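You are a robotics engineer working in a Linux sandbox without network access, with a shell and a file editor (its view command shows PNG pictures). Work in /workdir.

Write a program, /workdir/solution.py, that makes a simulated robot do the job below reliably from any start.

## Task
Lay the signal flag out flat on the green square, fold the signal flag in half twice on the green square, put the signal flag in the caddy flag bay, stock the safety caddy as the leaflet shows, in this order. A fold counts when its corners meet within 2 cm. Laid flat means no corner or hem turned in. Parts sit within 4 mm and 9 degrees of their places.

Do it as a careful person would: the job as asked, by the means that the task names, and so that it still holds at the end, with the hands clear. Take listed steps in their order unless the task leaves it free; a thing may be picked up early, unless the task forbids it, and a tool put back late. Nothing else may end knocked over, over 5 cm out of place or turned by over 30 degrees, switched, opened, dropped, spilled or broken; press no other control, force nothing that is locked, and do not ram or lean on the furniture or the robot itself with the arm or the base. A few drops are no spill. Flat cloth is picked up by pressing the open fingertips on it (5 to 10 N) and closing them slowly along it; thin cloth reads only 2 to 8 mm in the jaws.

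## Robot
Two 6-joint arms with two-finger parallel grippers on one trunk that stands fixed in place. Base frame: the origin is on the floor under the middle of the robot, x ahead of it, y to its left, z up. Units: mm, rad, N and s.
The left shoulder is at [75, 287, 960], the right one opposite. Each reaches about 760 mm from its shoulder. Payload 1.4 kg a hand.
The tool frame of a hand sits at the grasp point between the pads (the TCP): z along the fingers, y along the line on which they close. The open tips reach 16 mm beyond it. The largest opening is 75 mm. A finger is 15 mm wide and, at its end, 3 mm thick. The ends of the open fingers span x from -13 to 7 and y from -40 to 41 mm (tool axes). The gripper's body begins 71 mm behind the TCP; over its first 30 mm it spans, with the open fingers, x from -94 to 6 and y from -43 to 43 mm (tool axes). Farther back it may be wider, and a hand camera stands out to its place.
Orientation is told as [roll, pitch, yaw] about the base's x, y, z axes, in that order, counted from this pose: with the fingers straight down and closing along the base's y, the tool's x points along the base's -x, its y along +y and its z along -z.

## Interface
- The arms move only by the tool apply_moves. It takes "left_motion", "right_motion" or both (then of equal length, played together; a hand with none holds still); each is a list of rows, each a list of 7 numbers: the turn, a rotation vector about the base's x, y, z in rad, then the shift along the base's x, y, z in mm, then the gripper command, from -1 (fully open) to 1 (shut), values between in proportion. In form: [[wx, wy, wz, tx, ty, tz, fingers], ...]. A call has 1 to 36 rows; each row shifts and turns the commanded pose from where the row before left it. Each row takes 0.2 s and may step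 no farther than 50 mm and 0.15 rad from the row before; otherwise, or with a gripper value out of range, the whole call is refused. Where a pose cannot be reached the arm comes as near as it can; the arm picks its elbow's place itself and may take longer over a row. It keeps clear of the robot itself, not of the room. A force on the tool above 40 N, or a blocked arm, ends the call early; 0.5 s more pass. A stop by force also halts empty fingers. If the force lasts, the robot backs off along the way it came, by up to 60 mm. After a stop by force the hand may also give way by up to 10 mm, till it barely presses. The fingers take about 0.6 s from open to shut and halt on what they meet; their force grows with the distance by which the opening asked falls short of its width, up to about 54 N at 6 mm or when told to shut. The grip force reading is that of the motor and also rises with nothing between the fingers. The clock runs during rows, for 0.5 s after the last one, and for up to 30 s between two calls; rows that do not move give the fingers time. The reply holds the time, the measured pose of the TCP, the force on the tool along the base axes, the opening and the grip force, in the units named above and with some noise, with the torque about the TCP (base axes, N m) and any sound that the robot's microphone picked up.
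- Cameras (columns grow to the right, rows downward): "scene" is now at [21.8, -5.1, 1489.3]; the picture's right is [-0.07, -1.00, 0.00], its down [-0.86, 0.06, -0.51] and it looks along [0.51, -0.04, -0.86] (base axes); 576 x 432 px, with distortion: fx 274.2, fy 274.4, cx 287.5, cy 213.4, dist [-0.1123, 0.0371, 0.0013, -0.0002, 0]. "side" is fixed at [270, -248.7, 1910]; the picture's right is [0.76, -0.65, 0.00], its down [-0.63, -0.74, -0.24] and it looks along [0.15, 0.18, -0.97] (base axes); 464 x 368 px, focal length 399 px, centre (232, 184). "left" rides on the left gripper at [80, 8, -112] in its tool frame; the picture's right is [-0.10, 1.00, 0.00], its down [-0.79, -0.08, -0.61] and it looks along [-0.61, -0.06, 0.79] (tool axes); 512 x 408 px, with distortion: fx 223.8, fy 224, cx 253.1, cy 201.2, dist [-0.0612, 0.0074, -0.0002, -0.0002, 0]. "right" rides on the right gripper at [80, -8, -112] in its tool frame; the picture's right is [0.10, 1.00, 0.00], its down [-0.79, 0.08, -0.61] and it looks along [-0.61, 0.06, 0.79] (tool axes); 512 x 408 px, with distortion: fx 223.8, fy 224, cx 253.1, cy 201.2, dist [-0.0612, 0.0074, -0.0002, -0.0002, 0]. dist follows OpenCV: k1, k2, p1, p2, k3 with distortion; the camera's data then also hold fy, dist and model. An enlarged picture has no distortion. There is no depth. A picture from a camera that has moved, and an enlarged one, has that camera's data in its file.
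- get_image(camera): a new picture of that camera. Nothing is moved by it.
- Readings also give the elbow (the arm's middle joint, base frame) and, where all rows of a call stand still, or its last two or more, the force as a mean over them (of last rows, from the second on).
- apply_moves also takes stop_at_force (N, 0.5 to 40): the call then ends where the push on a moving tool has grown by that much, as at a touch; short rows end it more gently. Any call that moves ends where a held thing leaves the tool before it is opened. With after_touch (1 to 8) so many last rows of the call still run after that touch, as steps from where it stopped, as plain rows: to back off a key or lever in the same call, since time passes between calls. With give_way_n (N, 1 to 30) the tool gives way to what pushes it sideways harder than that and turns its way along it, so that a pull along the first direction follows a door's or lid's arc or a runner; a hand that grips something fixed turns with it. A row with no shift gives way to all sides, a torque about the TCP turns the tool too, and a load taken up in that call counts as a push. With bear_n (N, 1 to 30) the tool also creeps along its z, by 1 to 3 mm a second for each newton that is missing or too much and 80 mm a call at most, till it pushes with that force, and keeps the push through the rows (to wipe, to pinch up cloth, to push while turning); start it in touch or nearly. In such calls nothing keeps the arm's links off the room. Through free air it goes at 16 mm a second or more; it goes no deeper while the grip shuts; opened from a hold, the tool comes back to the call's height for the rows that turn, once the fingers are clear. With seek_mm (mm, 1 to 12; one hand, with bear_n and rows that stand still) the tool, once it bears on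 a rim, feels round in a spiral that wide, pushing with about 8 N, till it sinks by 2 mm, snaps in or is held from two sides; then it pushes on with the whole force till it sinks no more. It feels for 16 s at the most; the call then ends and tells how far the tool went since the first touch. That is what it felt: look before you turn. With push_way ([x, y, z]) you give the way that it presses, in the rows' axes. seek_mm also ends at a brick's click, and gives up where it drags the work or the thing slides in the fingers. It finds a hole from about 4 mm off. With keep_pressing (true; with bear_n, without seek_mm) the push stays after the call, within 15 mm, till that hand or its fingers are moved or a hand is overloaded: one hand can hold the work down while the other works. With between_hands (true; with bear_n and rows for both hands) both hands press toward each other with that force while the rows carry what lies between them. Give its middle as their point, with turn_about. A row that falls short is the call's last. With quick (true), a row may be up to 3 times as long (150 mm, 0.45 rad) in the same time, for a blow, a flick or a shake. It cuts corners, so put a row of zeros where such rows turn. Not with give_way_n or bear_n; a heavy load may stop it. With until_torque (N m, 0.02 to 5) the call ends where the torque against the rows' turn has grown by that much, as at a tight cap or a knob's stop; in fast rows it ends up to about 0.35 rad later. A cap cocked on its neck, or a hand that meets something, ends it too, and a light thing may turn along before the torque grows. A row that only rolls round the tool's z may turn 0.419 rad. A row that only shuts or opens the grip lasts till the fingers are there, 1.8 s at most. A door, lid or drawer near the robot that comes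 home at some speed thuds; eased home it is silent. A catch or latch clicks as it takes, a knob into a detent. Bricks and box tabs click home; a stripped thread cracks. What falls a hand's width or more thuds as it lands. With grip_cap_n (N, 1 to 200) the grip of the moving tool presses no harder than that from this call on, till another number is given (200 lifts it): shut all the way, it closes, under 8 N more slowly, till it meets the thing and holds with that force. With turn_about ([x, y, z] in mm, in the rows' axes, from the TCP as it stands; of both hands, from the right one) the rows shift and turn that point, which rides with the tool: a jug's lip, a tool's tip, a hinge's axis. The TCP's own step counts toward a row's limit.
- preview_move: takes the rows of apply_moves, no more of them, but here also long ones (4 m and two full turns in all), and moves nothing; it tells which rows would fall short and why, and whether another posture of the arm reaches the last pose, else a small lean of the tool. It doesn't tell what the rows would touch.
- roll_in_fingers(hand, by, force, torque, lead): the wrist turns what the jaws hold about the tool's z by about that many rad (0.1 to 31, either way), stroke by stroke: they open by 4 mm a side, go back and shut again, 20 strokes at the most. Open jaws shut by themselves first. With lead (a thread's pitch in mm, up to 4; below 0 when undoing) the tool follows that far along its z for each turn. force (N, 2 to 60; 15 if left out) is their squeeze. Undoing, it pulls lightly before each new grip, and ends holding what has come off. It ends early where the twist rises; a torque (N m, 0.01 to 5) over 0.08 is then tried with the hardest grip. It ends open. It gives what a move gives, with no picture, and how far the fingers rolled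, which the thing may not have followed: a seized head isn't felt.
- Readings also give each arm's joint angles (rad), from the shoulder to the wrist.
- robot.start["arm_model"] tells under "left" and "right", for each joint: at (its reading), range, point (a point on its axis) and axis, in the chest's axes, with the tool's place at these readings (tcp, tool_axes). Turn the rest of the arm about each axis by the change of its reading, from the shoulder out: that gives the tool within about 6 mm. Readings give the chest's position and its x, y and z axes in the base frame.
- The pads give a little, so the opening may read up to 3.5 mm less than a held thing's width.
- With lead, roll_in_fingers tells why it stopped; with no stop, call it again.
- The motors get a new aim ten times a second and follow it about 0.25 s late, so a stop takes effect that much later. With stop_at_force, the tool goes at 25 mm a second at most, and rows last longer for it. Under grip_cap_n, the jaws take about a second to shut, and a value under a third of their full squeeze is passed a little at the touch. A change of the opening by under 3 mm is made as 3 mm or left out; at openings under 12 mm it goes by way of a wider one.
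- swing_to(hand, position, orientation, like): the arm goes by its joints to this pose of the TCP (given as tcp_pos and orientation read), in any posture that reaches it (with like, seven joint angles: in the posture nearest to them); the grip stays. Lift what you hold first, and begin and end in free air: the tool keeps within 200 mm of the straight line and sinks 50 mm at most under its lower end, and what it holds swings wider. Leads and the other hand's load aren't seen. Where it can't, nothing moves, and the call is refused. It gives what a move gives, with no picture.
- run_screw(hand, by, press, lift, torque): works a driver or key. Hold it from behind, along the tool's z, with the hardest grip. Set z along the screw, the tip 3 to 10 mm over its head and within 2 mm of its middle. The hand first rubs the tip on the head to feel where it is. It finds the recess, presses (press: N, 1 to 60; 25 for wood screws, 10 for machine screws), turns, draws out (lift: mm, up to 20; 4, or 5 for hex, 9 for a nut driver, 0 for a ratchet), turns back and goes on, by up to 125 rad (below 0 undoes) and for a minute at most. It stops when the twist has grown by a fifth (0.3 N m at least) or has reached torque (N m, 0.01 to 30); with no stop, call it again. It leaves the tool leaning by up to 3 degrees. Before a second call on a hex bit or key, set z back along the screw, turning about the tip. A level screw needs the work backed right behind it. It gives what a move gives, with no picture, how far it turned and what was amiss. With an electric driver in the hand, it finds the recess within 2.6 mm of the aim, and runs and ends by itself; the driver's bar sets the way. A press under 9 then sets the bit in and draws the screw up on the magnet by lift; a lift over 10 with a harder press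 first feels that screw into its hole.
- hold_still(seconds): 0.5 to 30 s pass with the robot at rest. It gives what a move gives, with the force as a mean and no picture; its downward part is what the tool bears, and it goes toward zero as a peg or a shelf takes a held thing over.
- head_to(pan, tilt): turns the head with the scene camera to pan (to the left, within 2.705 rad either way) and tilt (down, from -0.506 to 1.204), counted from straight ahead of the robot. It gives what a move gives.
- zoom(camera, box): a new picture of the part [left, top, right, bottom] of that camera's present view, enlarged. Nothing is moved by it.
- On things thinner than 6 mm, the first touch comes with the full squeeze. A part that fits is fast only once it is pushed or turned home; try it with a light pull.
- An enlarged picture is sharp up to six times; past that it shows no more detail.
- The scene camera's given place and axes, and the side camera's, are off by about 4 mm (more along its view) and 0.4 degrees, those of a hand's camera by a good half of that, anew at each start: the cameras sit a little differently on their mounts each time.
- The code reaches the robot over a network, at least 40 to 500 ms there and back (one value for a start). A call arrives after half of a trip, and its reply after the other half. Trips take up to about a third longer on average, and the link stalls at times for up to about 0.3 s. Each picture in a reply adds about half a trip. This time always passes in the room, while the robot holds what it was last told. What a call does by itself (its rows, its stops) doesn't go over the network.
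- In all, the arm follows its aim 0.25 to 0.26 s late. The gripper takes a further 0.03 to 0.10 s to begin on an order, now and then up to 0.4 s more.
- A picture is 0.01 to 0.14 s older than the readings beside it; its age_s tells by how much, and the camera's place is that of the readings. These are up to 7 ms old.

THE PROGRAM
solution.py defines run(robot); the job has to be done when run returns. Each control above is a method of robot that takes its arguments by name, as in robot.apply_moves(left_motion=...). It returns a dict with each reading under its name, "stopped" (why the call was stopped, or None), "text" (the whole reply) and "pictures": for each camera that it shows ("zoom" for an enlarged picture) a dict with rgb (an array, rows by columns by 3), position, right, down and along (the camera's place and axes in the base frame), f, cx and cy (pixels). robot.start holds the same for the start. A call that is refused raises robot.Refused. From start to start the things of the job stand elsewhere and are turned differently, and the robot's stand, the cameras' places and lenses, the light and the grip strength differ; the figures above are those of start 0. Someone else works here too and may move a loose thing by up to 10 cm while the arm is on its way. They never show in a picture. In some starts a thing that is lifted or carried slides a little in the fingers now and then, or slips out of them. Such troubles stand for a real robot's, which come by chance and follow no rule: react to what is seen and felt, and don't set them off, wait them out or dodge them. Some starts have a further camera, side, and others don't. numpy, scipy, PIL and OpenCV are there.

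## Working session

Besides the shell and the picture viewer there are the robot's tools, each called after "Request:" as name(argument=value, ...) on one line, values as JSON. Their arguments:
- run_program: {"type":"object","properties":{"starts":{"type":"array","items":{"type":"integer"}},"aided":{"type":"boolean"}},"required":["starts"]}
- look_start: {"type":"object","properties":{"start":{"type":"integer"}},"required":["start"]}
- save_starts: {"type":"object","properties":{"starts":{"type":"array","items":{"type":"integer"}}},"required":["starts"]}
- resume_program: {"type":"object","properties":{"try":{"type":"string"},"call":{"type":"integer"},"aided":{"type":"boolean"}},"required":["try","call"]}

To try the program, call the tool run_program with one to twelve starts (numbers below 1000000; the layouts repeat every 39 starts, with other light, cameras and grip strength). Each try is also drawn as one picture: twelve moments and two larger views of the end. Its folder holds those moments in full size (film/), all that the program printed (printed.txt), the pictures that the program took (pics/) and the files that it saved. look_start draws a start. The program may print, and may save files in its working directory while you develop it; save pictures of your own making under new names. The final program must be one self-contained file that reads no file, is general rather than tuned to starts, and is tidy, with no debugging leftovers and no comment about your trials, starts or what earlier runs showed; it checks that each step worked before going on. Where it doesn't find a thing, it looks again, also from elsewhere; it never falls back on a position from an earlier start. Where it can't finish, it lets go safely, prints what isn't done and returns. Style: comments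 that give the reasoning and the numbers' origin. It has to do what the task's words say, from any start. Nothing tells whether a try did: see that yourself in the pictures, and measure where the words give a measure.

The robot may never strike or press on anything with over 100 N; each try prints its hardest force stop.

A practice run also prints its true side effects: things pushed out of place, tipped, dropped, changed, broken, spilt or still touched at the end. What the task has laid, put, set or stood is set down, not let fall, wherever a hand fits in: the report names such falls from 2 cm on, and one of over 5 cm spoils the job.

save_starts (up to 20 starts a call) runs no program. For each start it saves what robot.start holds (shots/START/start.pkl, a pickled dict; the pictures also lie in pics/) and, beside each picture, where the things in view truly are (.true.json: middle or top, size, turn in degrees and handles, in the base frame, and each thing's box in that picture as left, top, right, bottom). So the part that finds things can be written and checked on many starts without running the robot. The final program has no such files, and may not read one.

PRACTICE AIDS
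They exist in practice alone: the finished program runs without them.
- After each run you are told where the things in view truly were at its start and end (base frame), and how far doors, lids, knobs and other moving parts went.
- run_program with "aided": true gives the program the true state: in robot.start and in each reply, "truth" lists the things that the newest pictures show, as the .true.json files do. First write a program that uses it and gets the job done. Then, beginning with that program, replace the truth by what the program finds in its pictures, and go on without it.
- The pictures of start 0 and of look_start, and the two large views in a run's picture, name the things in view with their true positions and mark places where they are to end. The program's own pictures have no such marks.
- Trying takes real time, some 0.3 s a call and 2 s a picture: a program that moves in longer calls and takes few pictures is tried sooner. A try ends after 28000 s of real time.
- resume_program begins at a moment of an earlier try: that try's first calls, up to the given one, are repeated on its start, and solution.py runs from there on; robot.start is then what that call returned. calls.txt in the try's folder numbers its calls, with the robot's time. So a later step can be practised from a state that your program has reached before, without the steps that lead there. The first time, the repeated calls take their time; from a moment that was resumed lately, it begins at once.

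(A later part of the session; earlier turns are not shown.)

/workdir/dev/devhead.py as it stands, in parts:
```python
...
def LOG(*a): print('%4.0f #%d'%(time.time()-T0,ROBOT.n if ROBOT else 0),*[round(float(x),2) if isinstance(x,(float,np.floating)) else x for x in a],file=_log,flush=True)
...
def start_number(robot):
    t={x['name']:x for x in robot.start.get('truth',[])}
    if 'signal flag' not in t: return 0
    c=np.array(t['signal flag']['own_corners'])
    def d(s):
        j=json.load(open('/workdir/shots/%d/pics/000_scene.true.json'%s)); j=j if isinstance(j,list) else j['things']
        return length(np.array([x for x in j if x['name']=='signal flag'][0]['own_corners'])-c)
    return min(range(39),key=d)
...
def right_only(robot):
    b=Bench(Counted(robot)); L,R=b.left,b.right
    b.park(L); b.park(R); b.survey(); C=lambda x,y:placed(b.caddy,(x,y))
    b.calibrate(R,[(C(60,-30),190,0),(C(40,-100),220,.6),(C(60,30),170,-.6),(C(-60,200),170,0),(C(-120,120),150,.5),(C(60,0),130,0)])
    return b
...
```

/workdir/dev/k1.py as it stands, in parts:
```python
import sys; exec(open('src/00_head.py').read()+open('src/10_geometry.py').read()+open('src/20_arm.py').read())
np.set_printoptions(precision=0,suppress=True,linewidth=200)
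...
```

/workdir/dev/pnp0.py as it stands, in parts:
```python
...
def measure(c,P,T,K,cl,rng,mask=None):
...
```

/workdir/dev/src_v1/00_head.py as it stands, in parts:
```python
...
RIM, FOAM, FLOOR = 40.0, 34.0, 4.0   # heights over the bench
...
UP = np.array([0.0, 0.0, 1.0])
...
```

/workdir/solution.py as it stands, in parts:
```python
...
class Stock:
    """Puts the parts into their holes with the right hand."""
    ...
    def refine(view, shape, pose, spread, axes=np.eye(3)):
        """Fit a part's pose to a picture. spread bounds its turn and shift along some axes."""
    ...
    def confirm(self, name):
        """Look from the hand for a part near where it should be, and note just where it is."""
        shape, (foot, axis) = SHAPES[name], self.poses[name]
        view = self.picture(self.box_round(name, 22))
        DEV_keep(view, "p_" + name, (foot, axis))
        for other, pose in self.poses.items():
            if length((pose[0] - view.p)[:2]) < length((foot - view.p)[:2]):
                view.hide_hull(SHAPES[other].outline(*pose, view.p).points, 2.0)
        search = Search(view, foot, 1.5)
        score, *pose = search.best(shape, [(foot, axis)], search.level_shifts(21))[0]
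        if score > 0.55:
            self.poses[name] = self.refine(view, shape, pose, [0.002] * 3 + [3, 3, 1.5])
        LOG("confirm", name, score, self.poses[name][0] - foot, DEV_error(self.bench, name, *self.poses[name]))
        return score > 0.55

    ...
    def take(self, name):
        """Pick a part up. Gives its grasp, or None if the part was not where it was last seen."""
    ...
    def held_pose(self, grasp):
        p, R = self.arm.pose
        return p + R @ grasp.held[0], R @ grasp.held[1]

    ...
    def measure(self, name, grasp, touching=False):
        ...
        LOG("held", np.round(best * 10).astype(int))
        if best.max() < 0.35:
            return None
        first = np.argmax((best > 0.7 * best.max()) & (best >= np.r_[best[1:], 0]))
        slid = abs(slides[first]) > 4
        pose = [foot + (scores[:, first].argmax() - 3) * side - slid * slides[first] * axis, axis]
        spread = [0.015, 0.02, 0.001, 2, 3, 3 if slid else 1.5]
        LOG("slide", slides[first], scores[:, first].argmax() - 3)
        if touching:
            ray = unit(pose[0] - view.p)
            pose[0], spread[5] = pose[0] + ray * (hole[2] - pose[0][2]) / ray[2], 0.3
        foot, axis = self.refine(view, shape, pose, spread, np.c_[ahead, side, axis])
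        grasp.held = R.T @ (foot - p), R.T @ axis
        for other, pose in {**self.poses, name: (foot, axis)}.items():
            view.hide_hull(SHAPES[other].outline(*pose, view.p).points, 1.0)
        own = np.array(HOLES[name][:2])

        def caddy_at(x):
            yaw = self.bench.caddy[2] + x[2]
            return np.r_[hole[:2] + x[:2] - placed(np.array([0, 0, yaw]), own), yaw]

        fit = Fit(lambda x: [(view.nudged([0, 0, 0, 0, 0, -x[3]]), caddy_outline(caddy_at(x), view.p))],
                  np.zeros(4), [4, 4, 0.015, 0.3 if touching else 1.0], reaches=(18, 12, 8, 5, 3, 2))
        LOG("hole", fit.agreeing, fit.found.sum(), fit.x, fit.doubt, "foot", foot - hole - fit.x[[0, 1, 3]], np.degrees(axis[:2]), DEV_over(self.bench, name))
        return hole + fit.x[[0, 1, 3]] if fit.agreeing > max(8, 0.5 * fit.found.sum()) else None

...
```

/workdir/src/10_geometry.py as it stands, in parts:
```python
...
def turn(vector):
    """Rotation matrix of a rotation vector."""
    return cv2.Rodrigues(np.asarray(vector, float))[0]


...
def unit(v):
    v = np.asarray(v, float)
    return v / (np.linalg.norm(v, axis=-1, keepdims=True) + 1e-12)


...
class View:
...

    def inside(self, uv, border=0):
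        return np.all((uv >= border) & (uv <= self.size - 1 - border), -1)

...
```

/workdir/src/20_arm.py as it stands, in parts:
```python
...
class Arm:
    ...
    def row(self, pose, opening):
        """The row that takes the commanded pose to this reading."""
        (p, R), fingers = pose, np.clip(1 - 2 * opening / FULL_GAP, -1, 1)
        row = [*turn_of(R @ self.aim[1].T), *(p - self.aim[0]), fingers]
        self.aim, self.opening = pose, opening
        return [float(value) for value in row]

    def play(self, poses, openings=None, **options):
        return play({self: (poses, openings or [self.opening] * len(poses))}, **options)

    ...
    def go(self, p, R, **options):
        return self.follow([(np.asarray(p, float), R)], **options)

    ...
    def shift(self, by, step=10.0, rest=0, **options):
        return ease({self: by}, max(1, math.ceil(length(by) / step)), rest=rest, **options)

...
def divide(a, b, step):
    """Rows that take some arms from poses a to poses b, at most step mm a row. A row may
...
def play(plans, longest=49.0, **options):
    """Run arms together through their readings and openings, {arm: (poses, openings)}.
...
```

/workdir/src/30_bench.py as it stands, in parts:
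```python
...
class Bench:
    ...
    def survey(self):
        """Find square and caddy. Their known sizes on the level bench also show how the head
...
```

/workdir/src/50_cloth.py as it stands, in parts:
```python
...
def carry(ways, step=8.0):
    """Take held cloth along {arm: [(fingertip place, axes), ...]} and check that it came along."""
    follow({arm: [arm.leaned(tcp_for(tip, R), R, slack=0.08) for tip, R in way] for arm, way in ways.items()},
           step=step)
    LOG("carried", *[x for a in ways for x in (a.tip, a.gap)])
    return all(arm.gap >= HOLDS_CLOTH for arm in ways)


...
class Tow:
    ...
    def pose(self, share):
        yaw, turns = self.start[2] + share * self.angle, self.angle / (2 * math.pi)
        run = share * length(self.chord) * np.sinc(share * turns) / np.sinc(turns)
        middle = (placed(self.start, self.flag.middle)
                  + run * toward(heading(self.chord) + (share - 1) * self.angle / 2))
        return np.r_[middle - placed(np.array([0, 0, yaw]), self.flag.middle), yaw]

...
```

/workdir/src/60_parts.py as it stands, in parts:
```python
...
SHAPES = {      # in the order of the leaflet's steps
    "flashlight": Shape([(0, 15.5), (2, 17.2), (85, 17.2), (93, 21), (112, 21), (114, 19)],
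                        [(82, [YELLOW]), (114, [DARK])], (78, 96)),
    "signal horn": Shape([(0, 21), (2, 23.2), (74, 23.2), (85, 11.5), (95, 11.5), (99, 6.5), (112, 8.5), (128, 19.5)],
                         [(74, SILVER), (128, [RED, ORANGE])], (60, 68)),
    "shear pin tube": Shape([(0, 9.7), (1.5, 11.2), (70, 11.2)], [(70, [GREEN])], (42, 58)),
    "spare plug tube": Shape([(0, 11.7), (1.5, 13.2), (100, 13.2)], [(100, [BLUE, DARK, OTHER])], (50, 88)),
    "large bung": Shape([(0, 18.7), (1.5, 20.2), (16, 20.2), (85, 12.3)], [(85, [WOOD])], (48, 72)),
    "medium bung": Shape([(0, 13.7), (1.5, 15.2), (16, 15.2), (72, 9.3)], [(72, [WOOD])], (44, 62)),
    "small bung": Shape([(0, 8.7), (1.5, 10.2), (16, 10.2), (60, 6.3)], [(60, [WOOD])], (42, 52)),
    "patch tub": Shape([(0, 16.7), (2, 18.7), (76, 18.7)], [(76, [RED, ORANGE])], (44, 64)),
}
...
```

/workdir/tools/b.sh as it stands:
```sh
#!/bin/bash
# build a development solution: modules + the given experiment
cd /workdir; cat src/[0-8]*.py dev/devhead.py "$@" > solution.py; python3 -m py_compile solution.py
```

```bash
cd /workdir; for n in 2 3 4 5 6 7 9 10; do echo "$n $(grep plan runs/129_start$n/log.txt | tail -1 | cut -c10-45) lean: $(grep 'TRIAL.*lean' runs/129_start$n/log.txt | grep -oE ' (OK|MISS) \[[^]]*\]' | awk '{printf "%s ", substr($1,1,1)}') seek: $(grep 'TRIAL.*seek' runs/129_start$n/log.txt | grep -oE ' (OK|MISS) ' | tr -d '\n')"; done; grep -h "TRIAL.*lean" runs/129_start{2,5,9}/log.txt | sed 's/array//g; s/  */ /g' | cut -c10-230;  grep -h "TRIAL.*seek" runs/129_start{2,5}/log.txt | sed 's/array//g; s/  */ /g' | cut -c10-330; tail -n 5 runs/129_start8/log.txt runs/129_start1/log.txt| cut -c1-200; tail -n 4 runs/129_start1/trace.txt | cut -c1-200
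```

```text
2 plan large bung [10.  0. 30.] 48.0 5 lean: O M O O O M M  seek:  OK  MISS  OK  OK  OK  MISS  OK 
3 plan patch tub [10.  0.  0.] 57.33 5 lean: O O O O O M O  seek:  OK  MISS  OK  OK  MISS  MISS  OK 
4 plan flashlight [20.  0.  0.] 78.0 6 lean: M M O M M M O  seek:  MISS  MISS  OK  OK  MISS  MISS  MISS 
5 plan signal horn [34.  0.  0.] 68.0  lean: M M O M M M M  seek:  OK  OK  OK  MISS  MISS  MISS  OK 
6 plan shear pin tube [20.  0.  0.] 47 lean: M M O M M M O  seek:  OK  MISS  OK  OK  OK  MISS  OK 
7 plan spare plug tube [34.  0.  0.] 5 lean: M M M M M M M  seek:  MISS  MISS  OK  MISS  MISS  MISS  OK 
9 plan small bung [10.  0.  0.] 45.33  lean: M M M M M M M  seek:  MISS  MISS  MISS  MISS  MISS  MISS  OK 
10 plan patch tub [ 10.   0. -10.] 50.6 lean: O O O O M M O  seek:  OK  MISS  OK  OK  MISS  MISS  OK 
TRIAL large bung lean (0, 0) OK [ 0.1 1.2 -27.1] [-1.4 0.1 0.6] [ 3.5 -0.2 11.1] (([ 2.9, -0.4, -3.7]), False) (([ 2.2, -0.3, -10.1]), ([0.6, 0.3, 0.9])) (([ 2. , 0.9, -16.7]), ([-3.3, -0.5, 0.6]))
TRIAL large bung lean (3, 0) MISS [ 4.2 0.2 -3.7] [-2.8 0.6 13.4] [6.8 1. 7.7] (([ 5.6, -0.2, -3.2]), False) (([ 5.1, -0.6, -5.2]), ([-2. , -0.5, 15.1])) (([ 3.7, 0.4, -5.4]), ([-3.4, -2.7, 23.3]))
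TRIAL large bung lean (-3, 0) OK [ -1.1 0.3 -26.9] [-0.2 -0.5 -0.2] [ 1. -0.3 10.3] (([ 1.4, 0.5, -4.8]), False) (([ 1.2, -1.5, -10. ]), ([2.7, 1.7, 1.6])) (([ -0.9, 0.6, -17.9]), ([-2.8, -0.4, -0.8]))
 TRIAL large bung lean (0, 2.5) OK [ 0.4 1.3 -26.2] [ 0.6 -1.3 0.8] [3.1 2.9 9.2] (([ 4.6, 0.4, -4. ]), False) (([ 2.9, -0.6, -11.4]), ([0.8, 1. , 0.8])) (([ 1.7, -0.2, -18.6]), ([-3. , -1.5, 0.5]))
 TRIAL large bung lean (2, -2.5) OK [ 0.3 -0.1 -28. ] [-0.9 0. 0.3] [ 5.5 -3.7 10.9] (([ 5.2, -1. , -3.4]), False) (([ 2.2, -0.7, -10.5]), ([-1. , 1. , 0.6])) (([ 1.5, -0.3, -18.4]), ([-3.6, -1.1, -0.2]))
 TRIAL large bung lean (5, 0) MISS [ 6.2 0.7 -2.3] [-3.5 -1.2 4.2] [7.2 0.5 8.6] (([ 7.5, 0.3, -2.7]), True) (([ 6.5, -0.3, -3.7]), ([1.2, 0.5, 9.1])) (([ 5.3, 1.3, -4.8]), ([-2.7, -1. , 20.8]))
 TRIAL large bung lean (-2, 2) MISS [ -8.9 0.1 -14. ] [-0.2 0.1 3.3] [2.3 2.6 9.6] (([ 4.4, 1.1, -0.6]), True) (([ 0.4, -0.8, -4.6]), ([ 3.6, 1.5, -0.1])) (([ 0.9, 0.8, -4.7]), ([-3.7, -2. , 14.2]))
TRIAL signal horn lean (0, 0) MISS [ 9.7 -0.4 -2.4] [-4.2 -1.1 1.6] [ 3.9 0.4 12.7] (([ 4.3, 0.7, -3.6]), True) (([ 4.1, 1.3, -4.6]), ([ 0.1, -0.2, 2.5])) (([ 8.7, 0. , -4.3]), ([-5.6, -2. , 8.3]))
TRIAL signal horn lean (3, 0) MISS [10.1 1.1 -2.1] [-3.7 -1.6 1.6] [ 6.5 0.2 10.7] (([ 7.2, 0.6, -2.7]), True) (([ 7. , 0.8, -3.5]), ([1. , 1.3, 3.8])) (([ 9.2, 1.5, -4. ]), ([-5.8, -2. , 7.9]))
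TRIAL signal horn lean (-3, 0) OK [ -4. -0.3 -28.8] [-0.3 0.7 0.5] [ 1.7 0.4 12.8] (([-0.6, 0. , -4.8]), False) (([-1.2, 0.4, -9.7]), ([ 3.3, 1.1, -0.3])) (([ -2.5, -0.6, -13.6]), ([-3.6, -1.6, -1. ]))
 TRIAL signal horn lean (0, 2.5) MISS [12.1 -0. -1.2] [-3.7 -1. 5.1] [ 5.4 2.7 14.4] (([ 6.3, 1.2, -2.5]), False) (([ 6.1, 1.1, -3.4]), ([-1. , -0.6, 6. ])) (([11.1, 0.7, -3.1]), ([-5.2, -3. , 8.3]))
 TRIAL signal horn lean (2, -2.5) MISS [11. -0.2 -3.2] [-4.2 -1.7 5.9] [ 4.6 -1.6 8.7] (([ 6.3, -2.5, -3.5]), False) (([ 8. , -1.3, -4. ]), ([-1.6, -1.1, 3.6])) (([ 9.9, 0.2, -4.5]), ([-5.8, -2.6, 7.3]))
 TRIAL signal horn lean (5, 0) MISS [12.6 0.1 -2.6] [-5.5 -1.9 6.9] [ 7.5 -0.4 9.1] (([10.7, -0.6, -3.6]), False) (([11.7, -0.1, -3.9]), ([-2.2, -0.6, 4.7])) (([11.5, -0.2, -4.4]), ([-9.2, -2.9, 9.7]))
 TRIAL signal horn lean (-2, 2) MISS [11.1 -0.7 -3.6] [-4.6 -1.6 4.8] [ 2.7 1.8 10.9] (([ 1.6, 1.2, -5.2]), False) (([-0.9, 0.9, -6.8]), ([-0.1, -0.2, -0.8])) (([ 7.2, 0.5, -4.2]), ([-2.7, -1.4, 1.5]))
TRIAL small bung lean (0, 0) MISS [1.9 0. 1.3] [-1.5 -0.3 5.9] [ 3.7 1. 10.9] (([2.4, 0.1, 1.1]), True) (([ 1.3, 0.4, -0.2]), ([ 1.3, -0.4, 8.2])) (([ 1.3, 1.1, -1. ]), ([-3.2, -1.6, 15. ]))
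TRIAL small bung lean (3, 0) MISS [ 8.2 -0.6 1.5] [-4.3 -1.7 1.2] [ 7.9 -0.3 7.6] (([8.1, 0.5, 2.7]), True) (([ 7.5, -0.4, 1.4]), ([ 1.2, -0.4, 9.9])) (([ 7.7, -0.9, -0.6]), ([-3.7, -1.6, 14.9]))
TRIAL small bung lean (-3, 0) MISS [-3.1 -1. 1. ] [-3.1 0.4 3.7] [ 1.5 -1.1 9.6] (([-0.5, 0.1, 0.9]), True) (([-1.1, 0.1, -0.7]), ([-0.1, -0.3, 9.6])) (([-1.2, -0.2, -0.7]), ([-2.8, -1.2, 16.3]))
 TRIAL small bung lean (0, 2.5) MISS [4.2 0.4 3.2] [-4.1 -1.1 1. ] [5.2 2.1 9.8] (([3.5, 3. , 4.4]), True) (([3. , 2.3, 2.7]), ([-1. , -0.4, 7.8])) (([3.5, 1.1, 1.1]), ([-2.3, -0.2, 13.6]))
 TRIAL small bung lean (2, -2.5) MISS [ 6.4 -2.6 2.9] [-4.6 -2.2 1.9] [ 6.4 -3.5 9.9] (([ 6.2, -2.9, 4.7]), True) (([ 4.9, -2.1, 3.4]), ([1.3, 0.3, 8.5])) (([ 5.7, -3.1, 0.6]), ([ 2.2, 0.2, 17.4]))
 TRIAL small bung lean (5, 0) MISS [ 7.7 -1.2 3.4] [-3.7 -1.5 1.3] [ 8.5 -0.1 9.6] (([7.2, 0.4, 4.3]), True) (([6.8, 0.5, 3.7]), ([1.8, 0.6, 7.8])) (([ 7.3, -0.8, 1.3]), ([-0.2, -0.8, 12.8]))
 TRIAL small bung lean (-2, 2) MISS [-4.5 -0.9 1.7] [1.8 0.8 3.9] [ 2.5 0.8 11.1] (([1.2, 1. , 3.5]), True) (([0. , 0.9, 1.7]), ([ 1.4, -0.5, 4.5])) (([-0.4, -0.5, 0.3]), ([-3. , -2.1, 13.8]))
TRIAL large bung seek (0, 0) OK [ 0.9 -0.6 -29.1] [0. 0.3 1.9] [-0.6 0. 4.7] (([ 0.8, -0. , -9.1]), False)
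TRIAL large bung seek (3, 0) MISS [ 4.7 -9.3 -1.1] [-1.21 0.19 8.78] [ 3.8 -0.2 5.2] (([ 4.3, -0.1, -1.6]), True) ["right joints allow a turn about the tool's z of: [2.618, -1.396]", 'the right tool went since the first touch: [5.8, -3.5, 0.9]']
 TRIAL large bung seek (-3, 0) OK [ -0.1 -1.6 -31.7] [-0.72 0.37 7.89] [-3.8 0.2 2.4] (([-4. , -0.1, -1. ]), True) ["right joints allow a turn about the tool's z of: [2.618, -1.396]", 'the right tool went since the first touch: [4.5, 2.3, -30.0]']
 TRIAL large bung seek (0, 2.5) OK [ -0.1 1.1 -28.6] [-0.8 -0.1 0.2] [1.2 1.3 4.3] (([ 0.4, 0.6, -9. ]), False)
 TRIAL large bung seek (2, -2.5) OK [ 1. 0.5 -31. ] [-0.19 0.42 7.66] [ 1.1 -2.1 3.1] (([ 1.1, -1.9, -1. ]), True) ["right joints allow a turn about the tool's z of: [2.618, -1.396]", 'the right tool went since the first touch: [-4.6, 3.1, -29.4]']
 TRIAL large bung seek (5, 0) MISS [ 5.6 -3.6 -1.6] [-1.22 0.05 8.76] [ 5.2 -0.1 4.3] (([ 3.9, -0.8, -1.8]), True) ["right joints allow a turn about the tool's z of: [2.793, -1.396]", 'the right tool went since the first touch: [3.7, 0.2, 0.8]']
 TRIAL large bung seek (-2, 2) OK [ -0.8 1.2 -28. ] [-0.4 0.5 1.1] [-0.8 1.5 3.9] (([ -0.6, 2.2, -10.8]), False)
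TRIAL signal horn seek (0, 0) OK [ -1.3 -0.3 -28.4] [-2.7 -1.1 -0.4] [-1.8 -0.4 0.3] (([ -0.9, -0.3, -10.3]), False)
TRIAL signal horn seek (3, 0) OK [ 5.2 -3.1 -32.9] [-0.42 -0.07 7.19] [3.5 0.3 5. ] (([ 0. , -0.9, -4.1]), True) ["right joints allow a turn about the tool's z of: [2.094, -2.094]", 'the right tool went since the first touch: [2.4, -1.9, -1.0]']
 TRIAL signal horn seek (-3, 0) OK [ -3. 0.2 -32.5] [-1.18 -0.17 3.9 ] [-4.9 -0.2 1.4] (([-1.9, -0.4, -1.9]), True) ["right joints allow a turn about the tool's z of: [2.094, -2.094]", 'the right tool went since the first touch: [-2.2, 1.7, -29.6]']
 TRIAL signal horn seek (0, 2.5) MISS [12.5 -1.8 -3.6] [-1.62 -0.44 7.87] [-0.4 3.4 2.8] (([ 6.6, 2.8, -2.5]), True) ["right joints allow a turn about the tool's z of: [2.094, -2.094]", 'the right tool went since the first touch: [2.6, -3.2, -0.6]']
 TRIAL signal horn seek (2, -2.5) MISS [12.8 -9.3 -3.4] [-3.1 -0.95 7.95] [ 2. -3.2 3.5] (([ 7.1, -2.4, -2. ]), True) ["right joints allow a turn about the tool's z of: [2.094, -1.92]", 'the right tool went since the first touch: [2.4, -5.4, -0.2]']
 TRIAL signal horn seek (5, 0) MISS [15.5 -7.2 -4.7] [-3.72 -1.44 7.78] [4.7 0.4 4.2] (([10.5, 0.1, -2.6]), True) ["right joints allow a turn about the tool's z of: [2.094, -2.094]", 'the right tool went since the first touch: [1.9, -4.7, -0.9]']
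 TRIAL signal horn seek (-2, 2) OK [ 1.2 0.2 -33.5] [-1.99 -1.17 3.87] [-2.1 1.8 4. ] (([ 0.1, 0.7, -4. ]), True) ["right joints allow a turn about the tool's z of: [2.094, -2.094]", 'the right tool went since the first touch: [-0.2, -0.7, -29.0]']
==> runs/129_start8/log.txt <==
  94 #31 found small bung 0.81 [ 294.33 -284.99  740.  ] err [-2.   0.9  0. ] tilt 0
  94 #31 found medium bung 0.75 [ 458.5  -338.48  740.  ] err [-2.  -0.1  0. ] tilt 0
  94 #31 found large bung 0.74 [ 368.5  -326.82  740.  ] err [ 0.  -0.2  0.5] tilt 0
  97 #31 plan medium bung [20. 80.  0.] 50.0 43.76 6.3 7.0
 108 #34 confirm medium bung 0.53 [0. 0. 0.] err [-2.  -0.1  0. ] tilt 0

==> runs/129_start1/log.txt <==
 116 #41 gripped 32.3 [-0.45 -0.38  2.36] [ 0.06  0.27 -0.24]
 116 #41 carry at 95
 120 #43 STOPPED stopped in row 5 (right hand): the held thing left the tool; the commanded pose is now the measured one
 121 #44 held [2 2 2 2 2 2 2 2 2 2 2 2 2 3 3 3 2 2 2 2 1 1 1 1 1 1 1 1 0 0 0 0 0 0 0 0 0 0 0 0 0 0]
 121 #44 no measure
40 77.0 right 2 {'stop_at_force': 9} [318.6, -316.7, 794.0] [0.005, -0.445, -0.033] [0.3, -1.1, 1.5] [0.01, 0.04, 0.05] 54.1 0.0 None []
41 79.0 right 6 {} [319.0, -317.2, 794.0] [0.002, -0.447, -0.033] [-0.8, -0.5, 3.3] [0.06, 0.04, 0.06] 32.3 50.8 None []
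42 81.0 right 7 {} [325.9, -320.0, 887.6] [0.003, -0.468, -0.044] [0.0, -0.4, -0.8] [0.01, -0.03, -0.01] 32.3 51.8 None []
43 82.7 right 19 {} [397.4, -257.8, 886.5] [0.007, -0.449, 0.155] [-2.0, -0.2, 0.2] [-0.02, 0.0, 0.04] 0.0 40.3 stopped in row 5 (right hand): the held thing left the tool; the commanded pose is now t
```

```bash
cd /workdir; python3 - <<'E'
import re,glob,numpy as np
for n in range(1,13):
    out=[]
    for l in open(f'runs/128_start{n}/log.txt'):
        w=l.split()
        if w[2]=='confirm': z=float(re.search(r'\[(.*?)\]',l).group(1).split()[2]); first=True
        if w[2]=='hole' and first: first=False; out.append('%4.1f/%4.1f'%(z,float(re.search(r'\[(.*?)\]',l).group(1).split()[3])))
    print(n,'  '.join(out))
p='src/70_stock.py'; s=open(p).read()
s=s.replace('''            self.poses[name] = self.refine(view, shape, pose, [0.002] * 3 + [3, 3, 1.5])
''','''            seen, axis = self.refine(view, shape, pose, [0.002] * 3 + [3, 3, 1.5])
            self.poses[name] = view.slid_to(seen, foot[2]), axis
''').replace("score > 0.55","score > 0.45")
a=s.index('        if touching:'); b=s.index('        grasp.held = R.T @ (foot - p)')
s=s[:a]+'''        foot, axis = self.refine(view, shape, pose, spread, np.c_[ahead, side, axis])
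        foot = view.slid_to(foot, hole[2] if touching else pose[0][2])
'''+s[b:]
s=s.replace("0.3 if touching else 1.0]","1.5]").replace("return hole + fit.x[[0, 1, 3]] if","return view.slid_to(hole + fit.x[[0, 1, 3]], hole[2]) if")
open(p,'w').write(s)
p='src/10_geometry.py'; s=open(p).read()
s=s.replace('''    def inside(self, uv''','''    def slid_to(self, point, z):
        """The point moved along its line of sight to a level. A thing's size in the picture
        tells its distance to 2 % at best; what it stands on tells it better."""
        return self.p + (point - self.p) * (z - self.p[2]) / (point[2] - self.p[2])

    def inside(self, uv''')
open(p,'w').write(s)
p='src/60_parts.py'; s=open(p).read()
for a,b in (("(0, 15.5), (2, 17.2)","(0, 16.2), (1, 17.2)"),("(0, 21), (2, 23.2)","(0, 22.2), (1, 23.2)"),("(0, 9.7), (1.5, 11.2)","(0, 10.2), (1, 11.2)"),("(0, 11.7), (1.5, 13.2)","(0, 12.2), (1, 13.2)"),("(0, 18.7), (1.5, 20.2)","(0, 19.3), (1, 20.3)"),("(16, 20.2)","(14, 20.3)"),("(0, 13.7), (1.5, 15.2), (16, 15.2)","(0, 14.3), (1, 15.3), (14, 15.3)"),("(0, 8.7), (1.5, 10.2), (16, 10.2)","(0, 9.3), (1, 10.3), (14, 10.3)"),("(0, 16.7), (2, 18.7)","(0, 17.7), (1, 18.7)")): assert a in s,a; s=s.replace(a,b)
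open(p,'w').write(s)
E
cat > dev/e130.py <<'E'
def steer(s,grasp,spot,axis,step=3,**options):
    arm=s.arm; (p,R),(foot,now)=arm.pose,s.held_pose(grasp); lean=turn(np.cross(now,axis))
    goal=arm.aim[0]+spot-foot+(lean-np.eye(3))@(p-foot),lean@arm.aim[1]
    return arm.play([row[arm] for row in divide({arm:arm.aim},{arm:goal},step)]+[goal],**options)
def run(robot):
    n=start_number(robot); b=right_only(robot); arm=b.right; LOG('start',n)
    s=Stock(b); name=list(SHAPES)[[4,4,7,0,1,2,3,5,6,7,6,1][n-1]]; s.survey(name); grasp=s.take(name); s.carry(name,grasp,s.hole(name,FOAM+32)); held=grasp.held
    for a,c in ((-3,0),(-3,2.2),(-3,-2.2),(-6,0),(0,0)):
      for lean in (0,.12):
        grasp.held=held
        hole=s.measure(name,grasp)
        if hole is None or arm.gap<5: LOG('no measure'); return
        b.caddy[:2]+=(hole-s.hole(name,0))[:2]
        side=unit(arm.pose[1][:,1]*(1,1,0)); ahead=np.cross(side,UP); aim=hole+a*ahead+c*side; rel=lambda:np.round((s.held_pose(grasp)[0]-hole)@np.c_[ahead,side,UP],1)
        ax=unit(UP+lean*ahead); notes=[]
        for h in (24,15,8): steer(s,grasp,aim+h*UP,ax,step=5 if h>20 else 3)
        notes.append(rel()); why=steer(s,grasp,aim-8*UP,ax,step=2,stop_at_force=4); notes.append((rel(),int(bool(why))))
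        for k in range(7):
            r=rel()
            if r[2]<-6.5 or r[0]>4: break
            arm.shift(2.5*ahead-2*UP-side*np.clip(r[1]-c,-1,1),step=1.6,rest=0); notes.append(rel())
        notes.append(('F',arm.force))
        if rel()[2]<-6.5:
            steer(s,grasp,s.held_pose(grasp)[0]-8*UP,UP,step=4); notes.append(rel())
            arm.shift((hole[2]-28.5-s.held_pose(grasp)[0][2])*UP,step=2.5,rest=1,stop_at_force=7)
        end=rel(); F=arm.force; arm.shift(15*UP,step=4,rest=0)
        steer(s,grasp,s.held_pose(grasp)[0]*(1,1,0)+(hole[2]+8)*UP,UP,step=6); arm.go(s.hole(name,FOAM+32)-arm.pose[1]@grasp.held[0],turn(np.cross(s.held_pose(grasp)[1],UP))@arm.pose[1],step=8,rest=2)
        LOG('TRIAL',name,'lean',lean,(a,c),'OK' if end[2]<-15 else 'MISS',end,F,*notes)
E
tools/b.sh dev/e130.py
```

```text
1  2.5/ 0.5   2.9/ 1.0   1.7/ 0.9   2.6/ 0.7   2.2/-0.0
2  1.2/-0.1   4.0/ 0.8   3.4/-0.4   2.4/ 0.7   2.1/ 0.6   1.8/ 0.4   2.4/ 2.1   0.9/ 0.3
3  0.4/ 0.1   1.6/ 1.3   0.2/-0.1   2.8/ 0.9   0.7/-0.8
4  1.4/ 0.6   2.4/ 2.7
5  1.6/ 1.9   3.1/ 1.9   2.0/ 2.1   1.5/ 0.8   1.9/ 0.1   3.1/-0.2   2.3/ 0.5   2.2/ 1.5
6  3.2/ 0.8   0.1/ 1.2   3.4/ 0.2   1.3/ 0.5   3.1/-0.4   3.8/ 0.4   1.9/ 1.1   3.3/-0.8
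7 -0.1/ 0.8   1.0/ 2.1   3.5/-0.1   1.1/ 0.7   1.4/-0.2   2.6/ 0.3   1.6/ 1.3   2.1/ 1.1
8 -1.3/ 0.1   2.5/ 0.3  -2.0/ 1.6  -1.9/-0.3  -0.0/-0.9  -0.5/ 0.0  -0.7/-0.8
9  4.0/ 0.4   4.5/-0.1   3.6/ 0.6   4.4/ 0.9   3.9/-0.3   6.0/ 0.1   2.9/ 1.2   4.9/ 1.4
10  1.1/ 0.7   2.1/ 2.9   0.9/ 0.1   1.2/ 2.2   1.8/ 0.8   1.6/ 0.9
11  0.1/ 0.7   3.7/ 1.7   0.7/ 0.1   1.5/ 0.1   1.2/ 0.1   1.4/-0.2   0.7/ 0.2   0.6/-0.8
12  1.5/-0.3   2.2/ 1.8   3.2/-0.4   1.5/ 0.9   4.0/-0.1   1.4/-0.7   2.0/ 0.6   1.8/-0.6
```

Request:
run_program(starts=[2,3,4,5,6,7,8,9,11], aided=true)

```text
start 2: the program ran to its end; ended at 284 s after 176 calls; force stops 0; side effects: caddy bung l is still touched; picture: runs/130_start2/film.png
truly, at the start (base frame, mm): signal flag middle [428.0, 57.0, 743.0], its own corners [[264.0, 194.0, 740.0], [284.0, -101.0, 740.0], [491.0, 122.0, 741.0], [566.0, 237.0, 740.0]], 74% lying open; green square top [385.0, 65.0, 740.0], turned -90.0 degrees; caddy flag bay top [337.0, -285.0, 744.0], turned -90.0 degrees; signal horn middle [250.0, -458.0, 804.0], turned -14.0 degrees; flashlight middle [541.0, -605.0, 797.0], turned -105.0 degrees; spare plug tube middle [340.0, -595.0, 790.0], turned -40.0 degrees; shear pin tube middle [330.0, -531.0, 775.0], turned -87.0 degrees; large bung middle [409.0, -502.0, 782.0], turned 150.0 degrees; medium bung middle [264.0, -550.0, 776.0], turned -42.0 degrees; small bung middle [307.0, -648.0, 770.0], turned -138.0 degrees; patch tub middle [590.0, -459.0, 778.0], turned -33.0 degrees; safety caddy middle [400.0, -285.0, 760.0], turned -90.0 degrees
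truly, at the end (base frame, mm): signal flag middle [428.0, 57.0, 743.0], its own corners [[264.0, 194.0, 740.0], [284.0, -101.0, 740.0], [491.0, 122.0, 741.0], [566.0, 237.0, 740.0]], 74% lying open; green square top [385.0, 65.0, 740.0], turned -90.0 degrees; caddy flag bay top [338.0, -285.0, 744.0], turned -90.0 degrees; signal horn middle [250.0, -458.0, 804.0], turned -14.0 degrees; flashlight middle [541.0, -605.0, 797.0], turned -105.0 degrees; spare plug tube middle [340.0, -595.0, 790.0], turned -40.0 degrees; shear pin tube middle [330.0, -531.0, 775.0], turned -87.0 degrees; large bung middle [473.0, -200.0, 851.0], turned -137.0 degrees; medium bung middle [264.0, -550.0, 776.0], turned -42.0 degrees; small bung middle [307.0, -648.0, 770.0], turned -138.0 degrees; patch tub middle [590.0, -459.0, 778.0], turned -33.0 degrees; safety caddy middle [401.0, -285.0, 760.0], turned -90.0 degrees; caddy leaflet middle [774.0, -322.0, 873.0], turned -80.0 degrees

start 3: the program ran to its end; ended at 281 s after 161 calls; force stops 0; side effects: caddy patches is still touched; picture: runs/130_start3/film.png
truly, at the start (base frame, mm): signal flag middle [406.0, 226.0, 743.0], its own corners [[251.0, 374.0, 740.0], [252.0, 78.0, 740.0], [474.0, 287.0, 741.0], [555.0, 397.0, 740.0]], 74% lying open; green square top [385.0, 165.0, 740.0], turned -90.0 degrees; caddy flag bay top [337.0, -185.0, 744.0], turned -90.0 degrees; signal horn middle [493.0, -414.0, 804.0], turned 88.0 degrees; flashlight middle [448.0, -586.0, 797.0], turned -145.0 degrees; spare plug tube middle [548.0, -353.0, 790.0], turned 94.0 degrees; shear pin tube middle [284.0, -476.0, 775.0], turned -75.0 degrees; large bung middle [541.0, -500.0, 782.0], turned 78.0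 degrees; medium bung middle [476.0, -497.0, 776.0], turned 87.0 degrees; small bung middle [401.0, -454.0, 770.0], turned -171.0 degrees; patch tub middle [411.0, -380.0, 778.0], turned 134.0 degrees; safety caddy middle [400.0, -185.0, 760.0], turned -90.0 degrees
truly, at the end (base frame, mm): signal flag middle [406.0, 226.0, 743.0], its own corners [[251.0, 374.0, 740.0], [252.0, 78.0, 740.0], [474.0, 287.0, 741.0], [555.0, 397.0, 740.0]], 74% lying open; green square top [385.0, 165.0, 740.0], turned -90.0 degrees; caddy flag bay top [338.0, -187.0, 744.0], turned -89.0 degrees; signal horn middle [493.0, -414.0, 804.0], turned 88.0 degrees; flashlight middle [448.0, -586.0, 797.0], turned -145.0 degrees; spare plug tube middle [548.0, -353.0, 790.0], turned 94.0 degrees; shear pin tube middle [284.0, -476.0, 775.0], turned -75.0 degrees; large bung middle [541.0, -500.0, 782.0], turned 78.0 degrees; medium bung middle [476.0, -497.0, 776.0], turned 87.0 degrees; small bung middle [401.0, -454.0, 770.0], turned -171.0 degrees; patch tub middle [463.0, -269.0, 860.0], turned 155.0 degrees; safety caddy middle [401.0, -187.0, 760.0], turned -89.0 degrees; caddy leaflet middle [732.0, -225.0, 873.0], turned -95.0 degrees

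start 4: the program ran to its end; ended at 272 s after 167 calls; force stops 0; side effects: caddy torch is still touched; picture: runs/130_start4/film.png
truly, at the start (base frame, mm): signal flag middle [405.0, 248.0, 743.0], its own corners [[246.0, 393.0, 740.0], [254.0, 97.0, 740.0], [471.0, 311.0, 741.0], [550.0, 422.0, 740.0]], 74% lying open; green square top [385.0, 215.0, 740.0], turned -90.0 degrees; caddy flag bay top [337.0, -135.0, 744.0], turned -90.0 degrees; signal horn middle [478.0, -419.0, 804.0], turned -173.0 degrees; flashlight middle [479.0, -318.0, 797.0], turned -49.0 degrees; spare plug tube middle [236.0, -500.0, 790.0], turned 112.0 degrees; shear pin tube middle [384.0, -419.0, 775.0], turned 0.0 degrees; large bung middle [574.0, -480.0, 782.0], turned -177.0 degrees; medium bung middle [289.0, -308.0, 776.0], turned 157.0 degrees; small bung middle [307.0, -451.0, 770.0], turned -119.0 degrees; patch tub middle [355.0, -307.0, 778.0], turned 51.0 degrees; safety caddy middle [400.0, -135.0, 760.0], turned -90.0 degrees
truly, at the end (base frame, mm): signal flag middle [405.0, 248.0, 743.0], its own corners [[246.0, 393.0, 740.0], [254.0, 97.0, 740.0], [471.0, 311.0, 741.0], [550.0, 422.0, 740.0]], 74% lying open; green square top [385.0, 215.0, 740.0], turned -90.0 degrees; caddy flag bay top [337.0, -135.0, 744.0], turned -90.0 degrees; signal horn middle [478.0, -419.0, 804.0], turned -173.0 degrees; flashlight middle [510.0, -122.0, 881.0], turned -26.0 degrees; spare plug tube middle [236.0, -500.0, 790.0], turned 112.0 degrees; shear pin tube middle [384.0, -419.0, 775.0], turned 0.0 degrees; large bung middle [574.0, -480.0, 782.0], turned -177.0 degrees; medium bung middle [289.0, -308.0, 776.0], turned 157.0 degrees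; small bung middle [307.0, -451.0, 770.0], turned -119.0 degrees; patch tub middle [355.0, -307.0, 778.0], turned 51.0 degrees; safety caddy middle [400.0, -135.0, 760.0], turned -90.0 degrees; caddy leaflet middle [796.0, -141.0, 873.0], turned -86.0 degrees

start 5: the program ran to its end; ended at 295 s after 171 calls; force stops 0; side effects: caddy horn is still touched; picture: runs/130_start5/film.png
truly, at the start (base frame, mm): signal flag middle [524.0, 188.0, 743.0], its own corners [[407.0, 367.0, 740.0], [340.0, 80.0, 740.0], [604.0, 232.0, 741.0], [708.0, 321.0, 740.0]], 74% lying open; green square top [485.0, 165.0, 740.0], turned -90.0 degrees; caddy flag bay top [437.0, -185.0, 744.0], turned -90.0 degrees; signal horn middle [344.0, -497.0, 804.0], turned -89.0 degrees; flashlight middle [675.0, -384.0, 797.0], turned -139.0 degrees; spare plug tube middle [553.0, -406.0, 790.0], turned -67.0 degrees; shear pin tube middle [603.0, -505.0, 775.0], turned 167.0 degrees; large bung middle [472.0, -405.0, 782.0], turned -118.0 degrees; medium bung middle [529.0, -502.0, 776.0], turned 10.0 degrees; small bung middle [347.0, -372.0, 770.0], turned 57.0 degrees; patch tub middle [699.0, -532.0, 778.0], turned 63.0 degrees; safety caddy middle [500.0, -185.0, 760.0], turned -90.0 degrees
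truly, at the end (base frame, mm): signal flag middle [524.0, 188.0, 743.0], its own corners [[407.0, 367.0, 740.0], [340.0, 80.0, 740.0], [604.0, 232.0, 741.0], [708.0, 321.0, 740.0]], 74% lying open; green square top [485.0, 165.0, 740.0], turned -90.0 degrees; caddy flag bay top [433.0, -185.0, 744.0], turned -88.0 degrees; signal horn middle [615.0, -97.0, 864.0], turned -33.0 degrees; flashlight middle [675.0, -384.0, 797.0], turned -139.0 degrees; spare plug tube middle [553.0, -406.0, 790.0], turned -67.0 degrees; shear pin tube middle [603.0, -505.0, 775.0], turned 167.0 degrees; large bung middle [472.0, -405.0, 782.0], turned -118.0 degrees; medium bung middle [529.0, -502.0, 776.0], turned 10.0 degrees; small bung middle [347.0, -372.0, 770.0], turned 57.0 degrees; patch tub middle [699.0, -532.0, 778.0], turned 63.0 degrees; safety caddy middle [496.0, -183.0, 760.0], turned -88.0 degrees; caddy leaflet middle [822.0, -116.0, 873.0], turned -92.0 degrees

start 6: the program ran to its end; ended at 272 s after 177 calls; force stops 0; side effects: caddy pins is still touched; picture: runs/130_start6/film.png
truly, at the start (base frame, mm): signal flag middle [449.0, 106.0, 743.0], its own corners [[302.0, 263.0, 740.0], [287.0, -33.0, 740.0], [520.0, 163.0, 741.0], [607.0, 268.0, 740.0]], 74% lying open; green square top [435.0, 115.0, 740.0], turned -90.0 degrees; caddy flag bay top [387.0, -235.0, 744.0], turned -90.0 degrees; signal horn middle [546.0, -601.0, 804.0], turned 3.0 degrees; flashlight middle [245.0, -379.0, 797.0], turned -29.0 degrees; spare plug tube middle [536.0, -460.0, 790.0], turned -33.0 degrees; shear pin tube middle [303.0, -458.0, 775.0], turned -100.0 degrees; large bung middle [566.0, -530.0, 782.0], turned 43.0 degrees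; medium bung middle [330.0, -405.0, 776.0], turned -78.0 degrees; small bung middle [456.0, -439.0, 770.0], turned 122.0 degrees; patch tub middle [369.0, -501.0, 778.0], turned 18.0 degrees; safety caddy middle [450.0, -235.0, 760.0], turned -90.0 degrees
truly, at the end (base frame, mm): signal flag middle [449.0, 106.0, 743.0], its own corners [[302.0, 263.0, 740.0], [287.0, -33.0, 740.0], [520.0, 163.0, 741.0], [607.0, 268.0, 740.0]], 74% lying open; green square top [435.0, 115.0, 740.0], turned -90.0 degrees; caddy flag bay top [387.0, -235.0, 744.0], turned -90.0 degrees; signal horn middle [546.0, -601.0, 804.0], turned 3.0 degrees; flashlight middle [245.0, -379.0, 797.0], turned -29.0 degrees; spare plug tube middle [536.0, -460.0, 790.0], turned -33.0 degrees; shear pin tube middle [568.0, -321.0, 838.0], turned -71.0 degrees; large bung middle [566.0, -530.0, 782.0], turned 43.0 degrees; medium bung middle [330.0, -405.0, 776.0], turned -78.0 degrees; small bung middle [456.0, -439.0, 770.0], turned 122.0 degrees; patch tub middle [369.0, -501.0, 778.0], turned 18.0 degrees; safety caddy middle [450.0, -235.0, 760.0], turned -90.0 degrees; caddy leaflet middle [838.0, -276.0, 873.0], turned -110.0 degrees

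start 7: the program ran to its end; ended at 262 s after 156 calls; force stops 0; side effects: caddy plug is still touched; picture: runs/130_start7/film.png
truly, at the start (base frame, mm): signal flag middle [488.0, 92.0, 743.0], its own corners [[359.0, 263.0, 740.0], [312.0, -29.0, 740.0], [565.0, 141.0, 741.0], [663.0, 236.0, 740.0]], 73% lying open; green square top [485.0, 65.0, 740.0], turned -90.0 degrees; caddy flag bay top [437.0, -285.0, 744.0], turned -90.0 degrees; signal horn middle [487.0, -545.0, 804.0], turned 176.0 degrees; flashlight middle [694.0, -443.0, 797.0], turned -169.0 degrees; spare plug tube middle [342.0, -532.0, 790.0], turned 60.0 degrees; shear pin tube middle [525.0, -719.0, 775.0], turned 115.0 degrees; large bung middle [433.0, -471.0, 782.0], turned -46.0 degrees; medium bung middle [572.0, -475.0, 776.0], turned -57.0 degrees; small bung middle [466.0, -609.0, 770.0], turned 148.0 degrees; patch tub middle [586.0, -557.0, 778.0], turned 58.0 degrees
truly, at the end (base frame, mm): signal flag middle [488.0, 92.0, 743.0], its own corners [[359.0, 263.0, 740.0], [312.0, -29.0, 740.0], [565.0, 141.0, 741.0], [663.0, 236.0, 740.0]], 73% lying open; green square top [485.0, 65.0, 740.0], turned -90.0 degrees; caddy flag bay top [437.0, -285.0, 744.0], turned -90.0 degrees; signal horn middle [487.0, -545.0, 804.0], turned 176.0 degrees; flashlight middle [694.0, -443.0, 797.0], turned -169.0 degrees; spare plug tube middle [619.0, -321.0, 853.0], turned 98.0 degrees; shear pin tube middle [525.0, -719.0, 775.0], turned 115.0 degrees; large bung middle [433.0, -471.0, 782.0], turned -46.0 degrees; medium bung middle [572.0, -475.0, 776.0], turned -57.0 degrees; small bung middle [466.0, -609.0, 770.0], turned 148.0 degrees; patch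 tub middle [586.0, -557.0, 778.0], turned 58.0 degrees; safety caddy middle [500.0, -285.0, 760.0], turned -90.0 degrees; caddy leaflet middle [871.0, -158.0, 873.0], turned -83.0 degrees

start 8: the program crashed; ended at 89 s after 43 calls; force stops 0; side effects: none; picture: runs/130_start8/film.png
truly, at the start (base frame, mm): signal flag middle [432.0, 244.0, 743.0], its own corners [[259.0, 370.0, 740.0], [298.0, 78.0, 740.0], [492.0, 313.0, 741.0], [557.0, 432.0, 740.0]], 74% lying open; green square top [435.0, 265.0, 740.0], turned -90.0 degrees; caddy flag bay top [387.0, -85.0, 744.0], turned -90.0 degrees; signal horn middle [760.0, -279.0, 804.0], turned 140.0 degrees; flashlight middle [442.0, -398.0, 797.0], turned 173.0 degrees; spare plug tube middle [348.0, -430.0, 790.0], turned -127.0 degrees; shear pin tube middle [545.0, -348.0, 775.0], turned 41.0 degrees; large bung middle [366.0, -329.0, 782.0], turned 138.0 degrees; medium bung middle [458.0, -341.0, 776.0], turned -82.0 degrees; small bung middle [294.0, -288.0, 770.0], turned 55.0 degrees; patch tub middle [295.0, -370.0, 778.0], turned 179.0 degrees; safety caddy middle [450.0, -85.0, 760.0], turned -90.0 degrees
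truly, at the end (base frame, mm): signal flag middle [432.0, 244.0, 743.0], its own corners [[259.0, 370.0, 740.0], [298.0, 78.0, 740.0], [492.0, 313.0, 741.0], [557.0, 432.0, 740.0]], 74% lying open; green square top [435.0, 265.0, 740.0], turned -90.0 degrees; caddy flag bay top [387.0, -85.0, 744.0], turned -90.0 degrees; signal horn middle [760.0, -279.0, 804.0], turned 140.0 degrees; flashlight middle [442.0, -398.0, 797.0], turned 173.0 degrees; spare plug tube middle [348.0, -430.0, 790.0], turned -127.0 degrees; shear pin tube middle [545.0, -348.0, 775.0], turned 41.0 degrees; large bung middle [366.0, -329.0, 782.0], turned 138.0 degrees; medium bung middle [457.0, -342.0, 776.0], turned -83.0 degrees; small bung middle [294.0, -288.0, 770.0], turned 55.0 degrees; patch tub middle [295.0, -370.0, 778.0], turned 179.0 degrees; safety caddy middle [450.0, -85.0, 760.0], turned -90.0 degrees
Traceback (most recent call last):
  File "solution.py", line 2052, in run
    s=Stock(b); name=list(SHAPES)[[4,4,7,0,1,2,3,5,6,7,6,1][n-1]]; s.survey(name); grasp=s.take(name); s.carry(name,grasp,s.hole(name,FOAM+32)); held=grasp.held
                                                                                                       ~~~~~~~^^^^^^^^^^^^^^^^^^^^^^^^^^^^^^^^^
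  File "solution.py", line 1792, in carry
    foot, axis = grasp.held
                 ^^^^^^^^^^
AttributeError: 'NoneType' object has no attribute 'held'

start 9: the program ran to its end; ended at 252 s after 168 calls; force stops 0; side effects: caddy bung s is still touched; picture: runs/130_start9/film.png
truly, at the start (base frame, mm): signal flag middle [480.0, 224.0, 743.0], its own corners [[330.0, 377.0, 740.0], [321.0, 81.0, 740.0], [550.0, 282.0, 741.0], [635.0, 389.0, 740.0]], 74% lying open; green square top [435.0, 215.0, 740.0], turned -90.0 degrees; caddy flag bay top [387.0, -135.0, 744.0], turned -90.0 degrees; signal horn middle [344.0, -391.0, 804.0], turned 115.0 degrees; flashlight middle [591.0, -375.0, 797.0], turned -27.0 degrees; spare plug tube middle [465.0, -376.0, 790.0], turned -173.0 degrees; shear pin tube middle [260.0, -338.0, 775.0], turned 173.0 degrees; large bung middle [388.0, -304.0, 782.0], turned -103.0 degrees; medium bung middle [588.0, -483.0, 776.0], turned -137.0 degrees; small bung middle [331.0, -307.0, 770.0], turned 122.0 degrees; patch tub middle [486.0, -307.0, 778.0], turned 159.0 degrees; safety caddy middle [450.0, -135.0, 760.0], turned -90.0 degrees
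truly, at the end (base frame, mm): signal flag middle [480.0, 224.0, 743.0], its own corners [[330.0, 377.0, 740.0], [321.0, 81.0, 740.0], [550.0, 282.0, 741.0], [635.0, 389.0, 740.0]], 74% lying open; green square top [435.0, 215.0, 740.0], turned -90.0 degrees; caddy flag bay top [387.0, -135.0, 744.0], turned -90.0 degrees; signal horn middle [344.0, -391.0, 804.0], turned 115.0 degrees; flashlight middle [591.0, -375.0, 797.0], turned -27.0 degrees; spare plug tube middle [465.0, -376.0, 790.0], turned -173.0 degrees; shear pin tube middle [260.0, -338.0, 775.0], turned 173.0 degrees; large bung middle [388.0, -304.0, 782.0], turned -103.0 degrees; medium bung middle [588.0, -483.0, 776.0], turned -137.0 degrees; small bung middle [516.0, -162.0, 839.0], turned 141.0 degrees; patch tub middle [486.0, -307.0, 778.0], turned 159.0 degrees; safety caddy middle [450.0, -135.0, 760.0], turned -90.0 degrees; caddy leaflet middle [790.0, -41.0, 873.0], turned -98.0 degrees

start 11: the program ran to its end; ended at 274 s after 178 calls; force stops 0; side effects: caddy bung s is still touched; picture: runs/130_start11/film.png
truly, at the start (base frame, mm): signal flag middle [449.0, 167.0, 743.0], its own corners [[329.0, 345.0, 740.0], [266.0, 57.0, 740.0], [529.0, 211.0, 741.0], [631.0, 302.0, 740.0]], 74% lying open; green square top [385.0, 165.0, 740.0], turned -90.0 degrees; caddy flag bay top [337.0, -185.0, 744.0], turned -90.0 degrees; signal horn middle [652.0, -438.0, 804.0], turned -76.0 degrees; flashlight middle [303.0, -545.0, 797.0], turned 157.0 degrees; spare plug tube middle [480.0, -347.0, 790.0], turned -63.0 degrees; shear pin tube middle [485.0, -452.0, 775.0], turned 175.0 degrees; large bung middle [409.0, -369.0, 782.0], turned -14.0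 degrees; medium bung middle [535.0, -413.0, 776.0], turned -122.0 degrees; small bung middle [323.0, -487.0, 770.0], turned 9.0 degrees; patch tub middle [228.0, -357.0, 778.0], turned -52.0 degrees; safety caddy middle [400.0, -185.0, 760.0], turned -90.0 degrees
truly, at the end (base frame, mm): signal flag middle [449.0, 167.0, 743.0], its own corners [[329.0, 345.0, 740.0], [266.0, 57.0, 740.0], [529.0, 211.0, 741.0], [631.0, 302.0, 740.0]], 74% lying open; green square top [385.0, 165.0, 740.0], turned -90.0 degrees; caddy flag bay top [337.0, -185.0, 744.0], turned -90.0 degrees; signal horn middle [652.0, -438.0, 804.0], turned -76.0 degrees; flashlight middle [303.0, -545.0, 797.0], turned 157.0 degrees; spare plug tube middle [480.0, -347.0, 790.0], turned -63.0 degrees; shear pin tube middle [485.0, -452.0, 775.0], turned 175.0 degrees; large bung middle [409.0, -369.0, 782.0], turned -14.0 degrees; medium bung middle [535.0, -413.0, 776.0], turned -122.0 degrees; small bung middle [469.0, -210.0, 832.0], turned -18.0 degrees; patch tub middle [228.0, -357.0, 778.0], turned -52.0 degrees; safety caddy middle [400.0, -185.0, 760.0], turned -90.0 degrees; caddy leaflet middle [803.0, -72.0, 873.0], turned -105.0 degrees
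```

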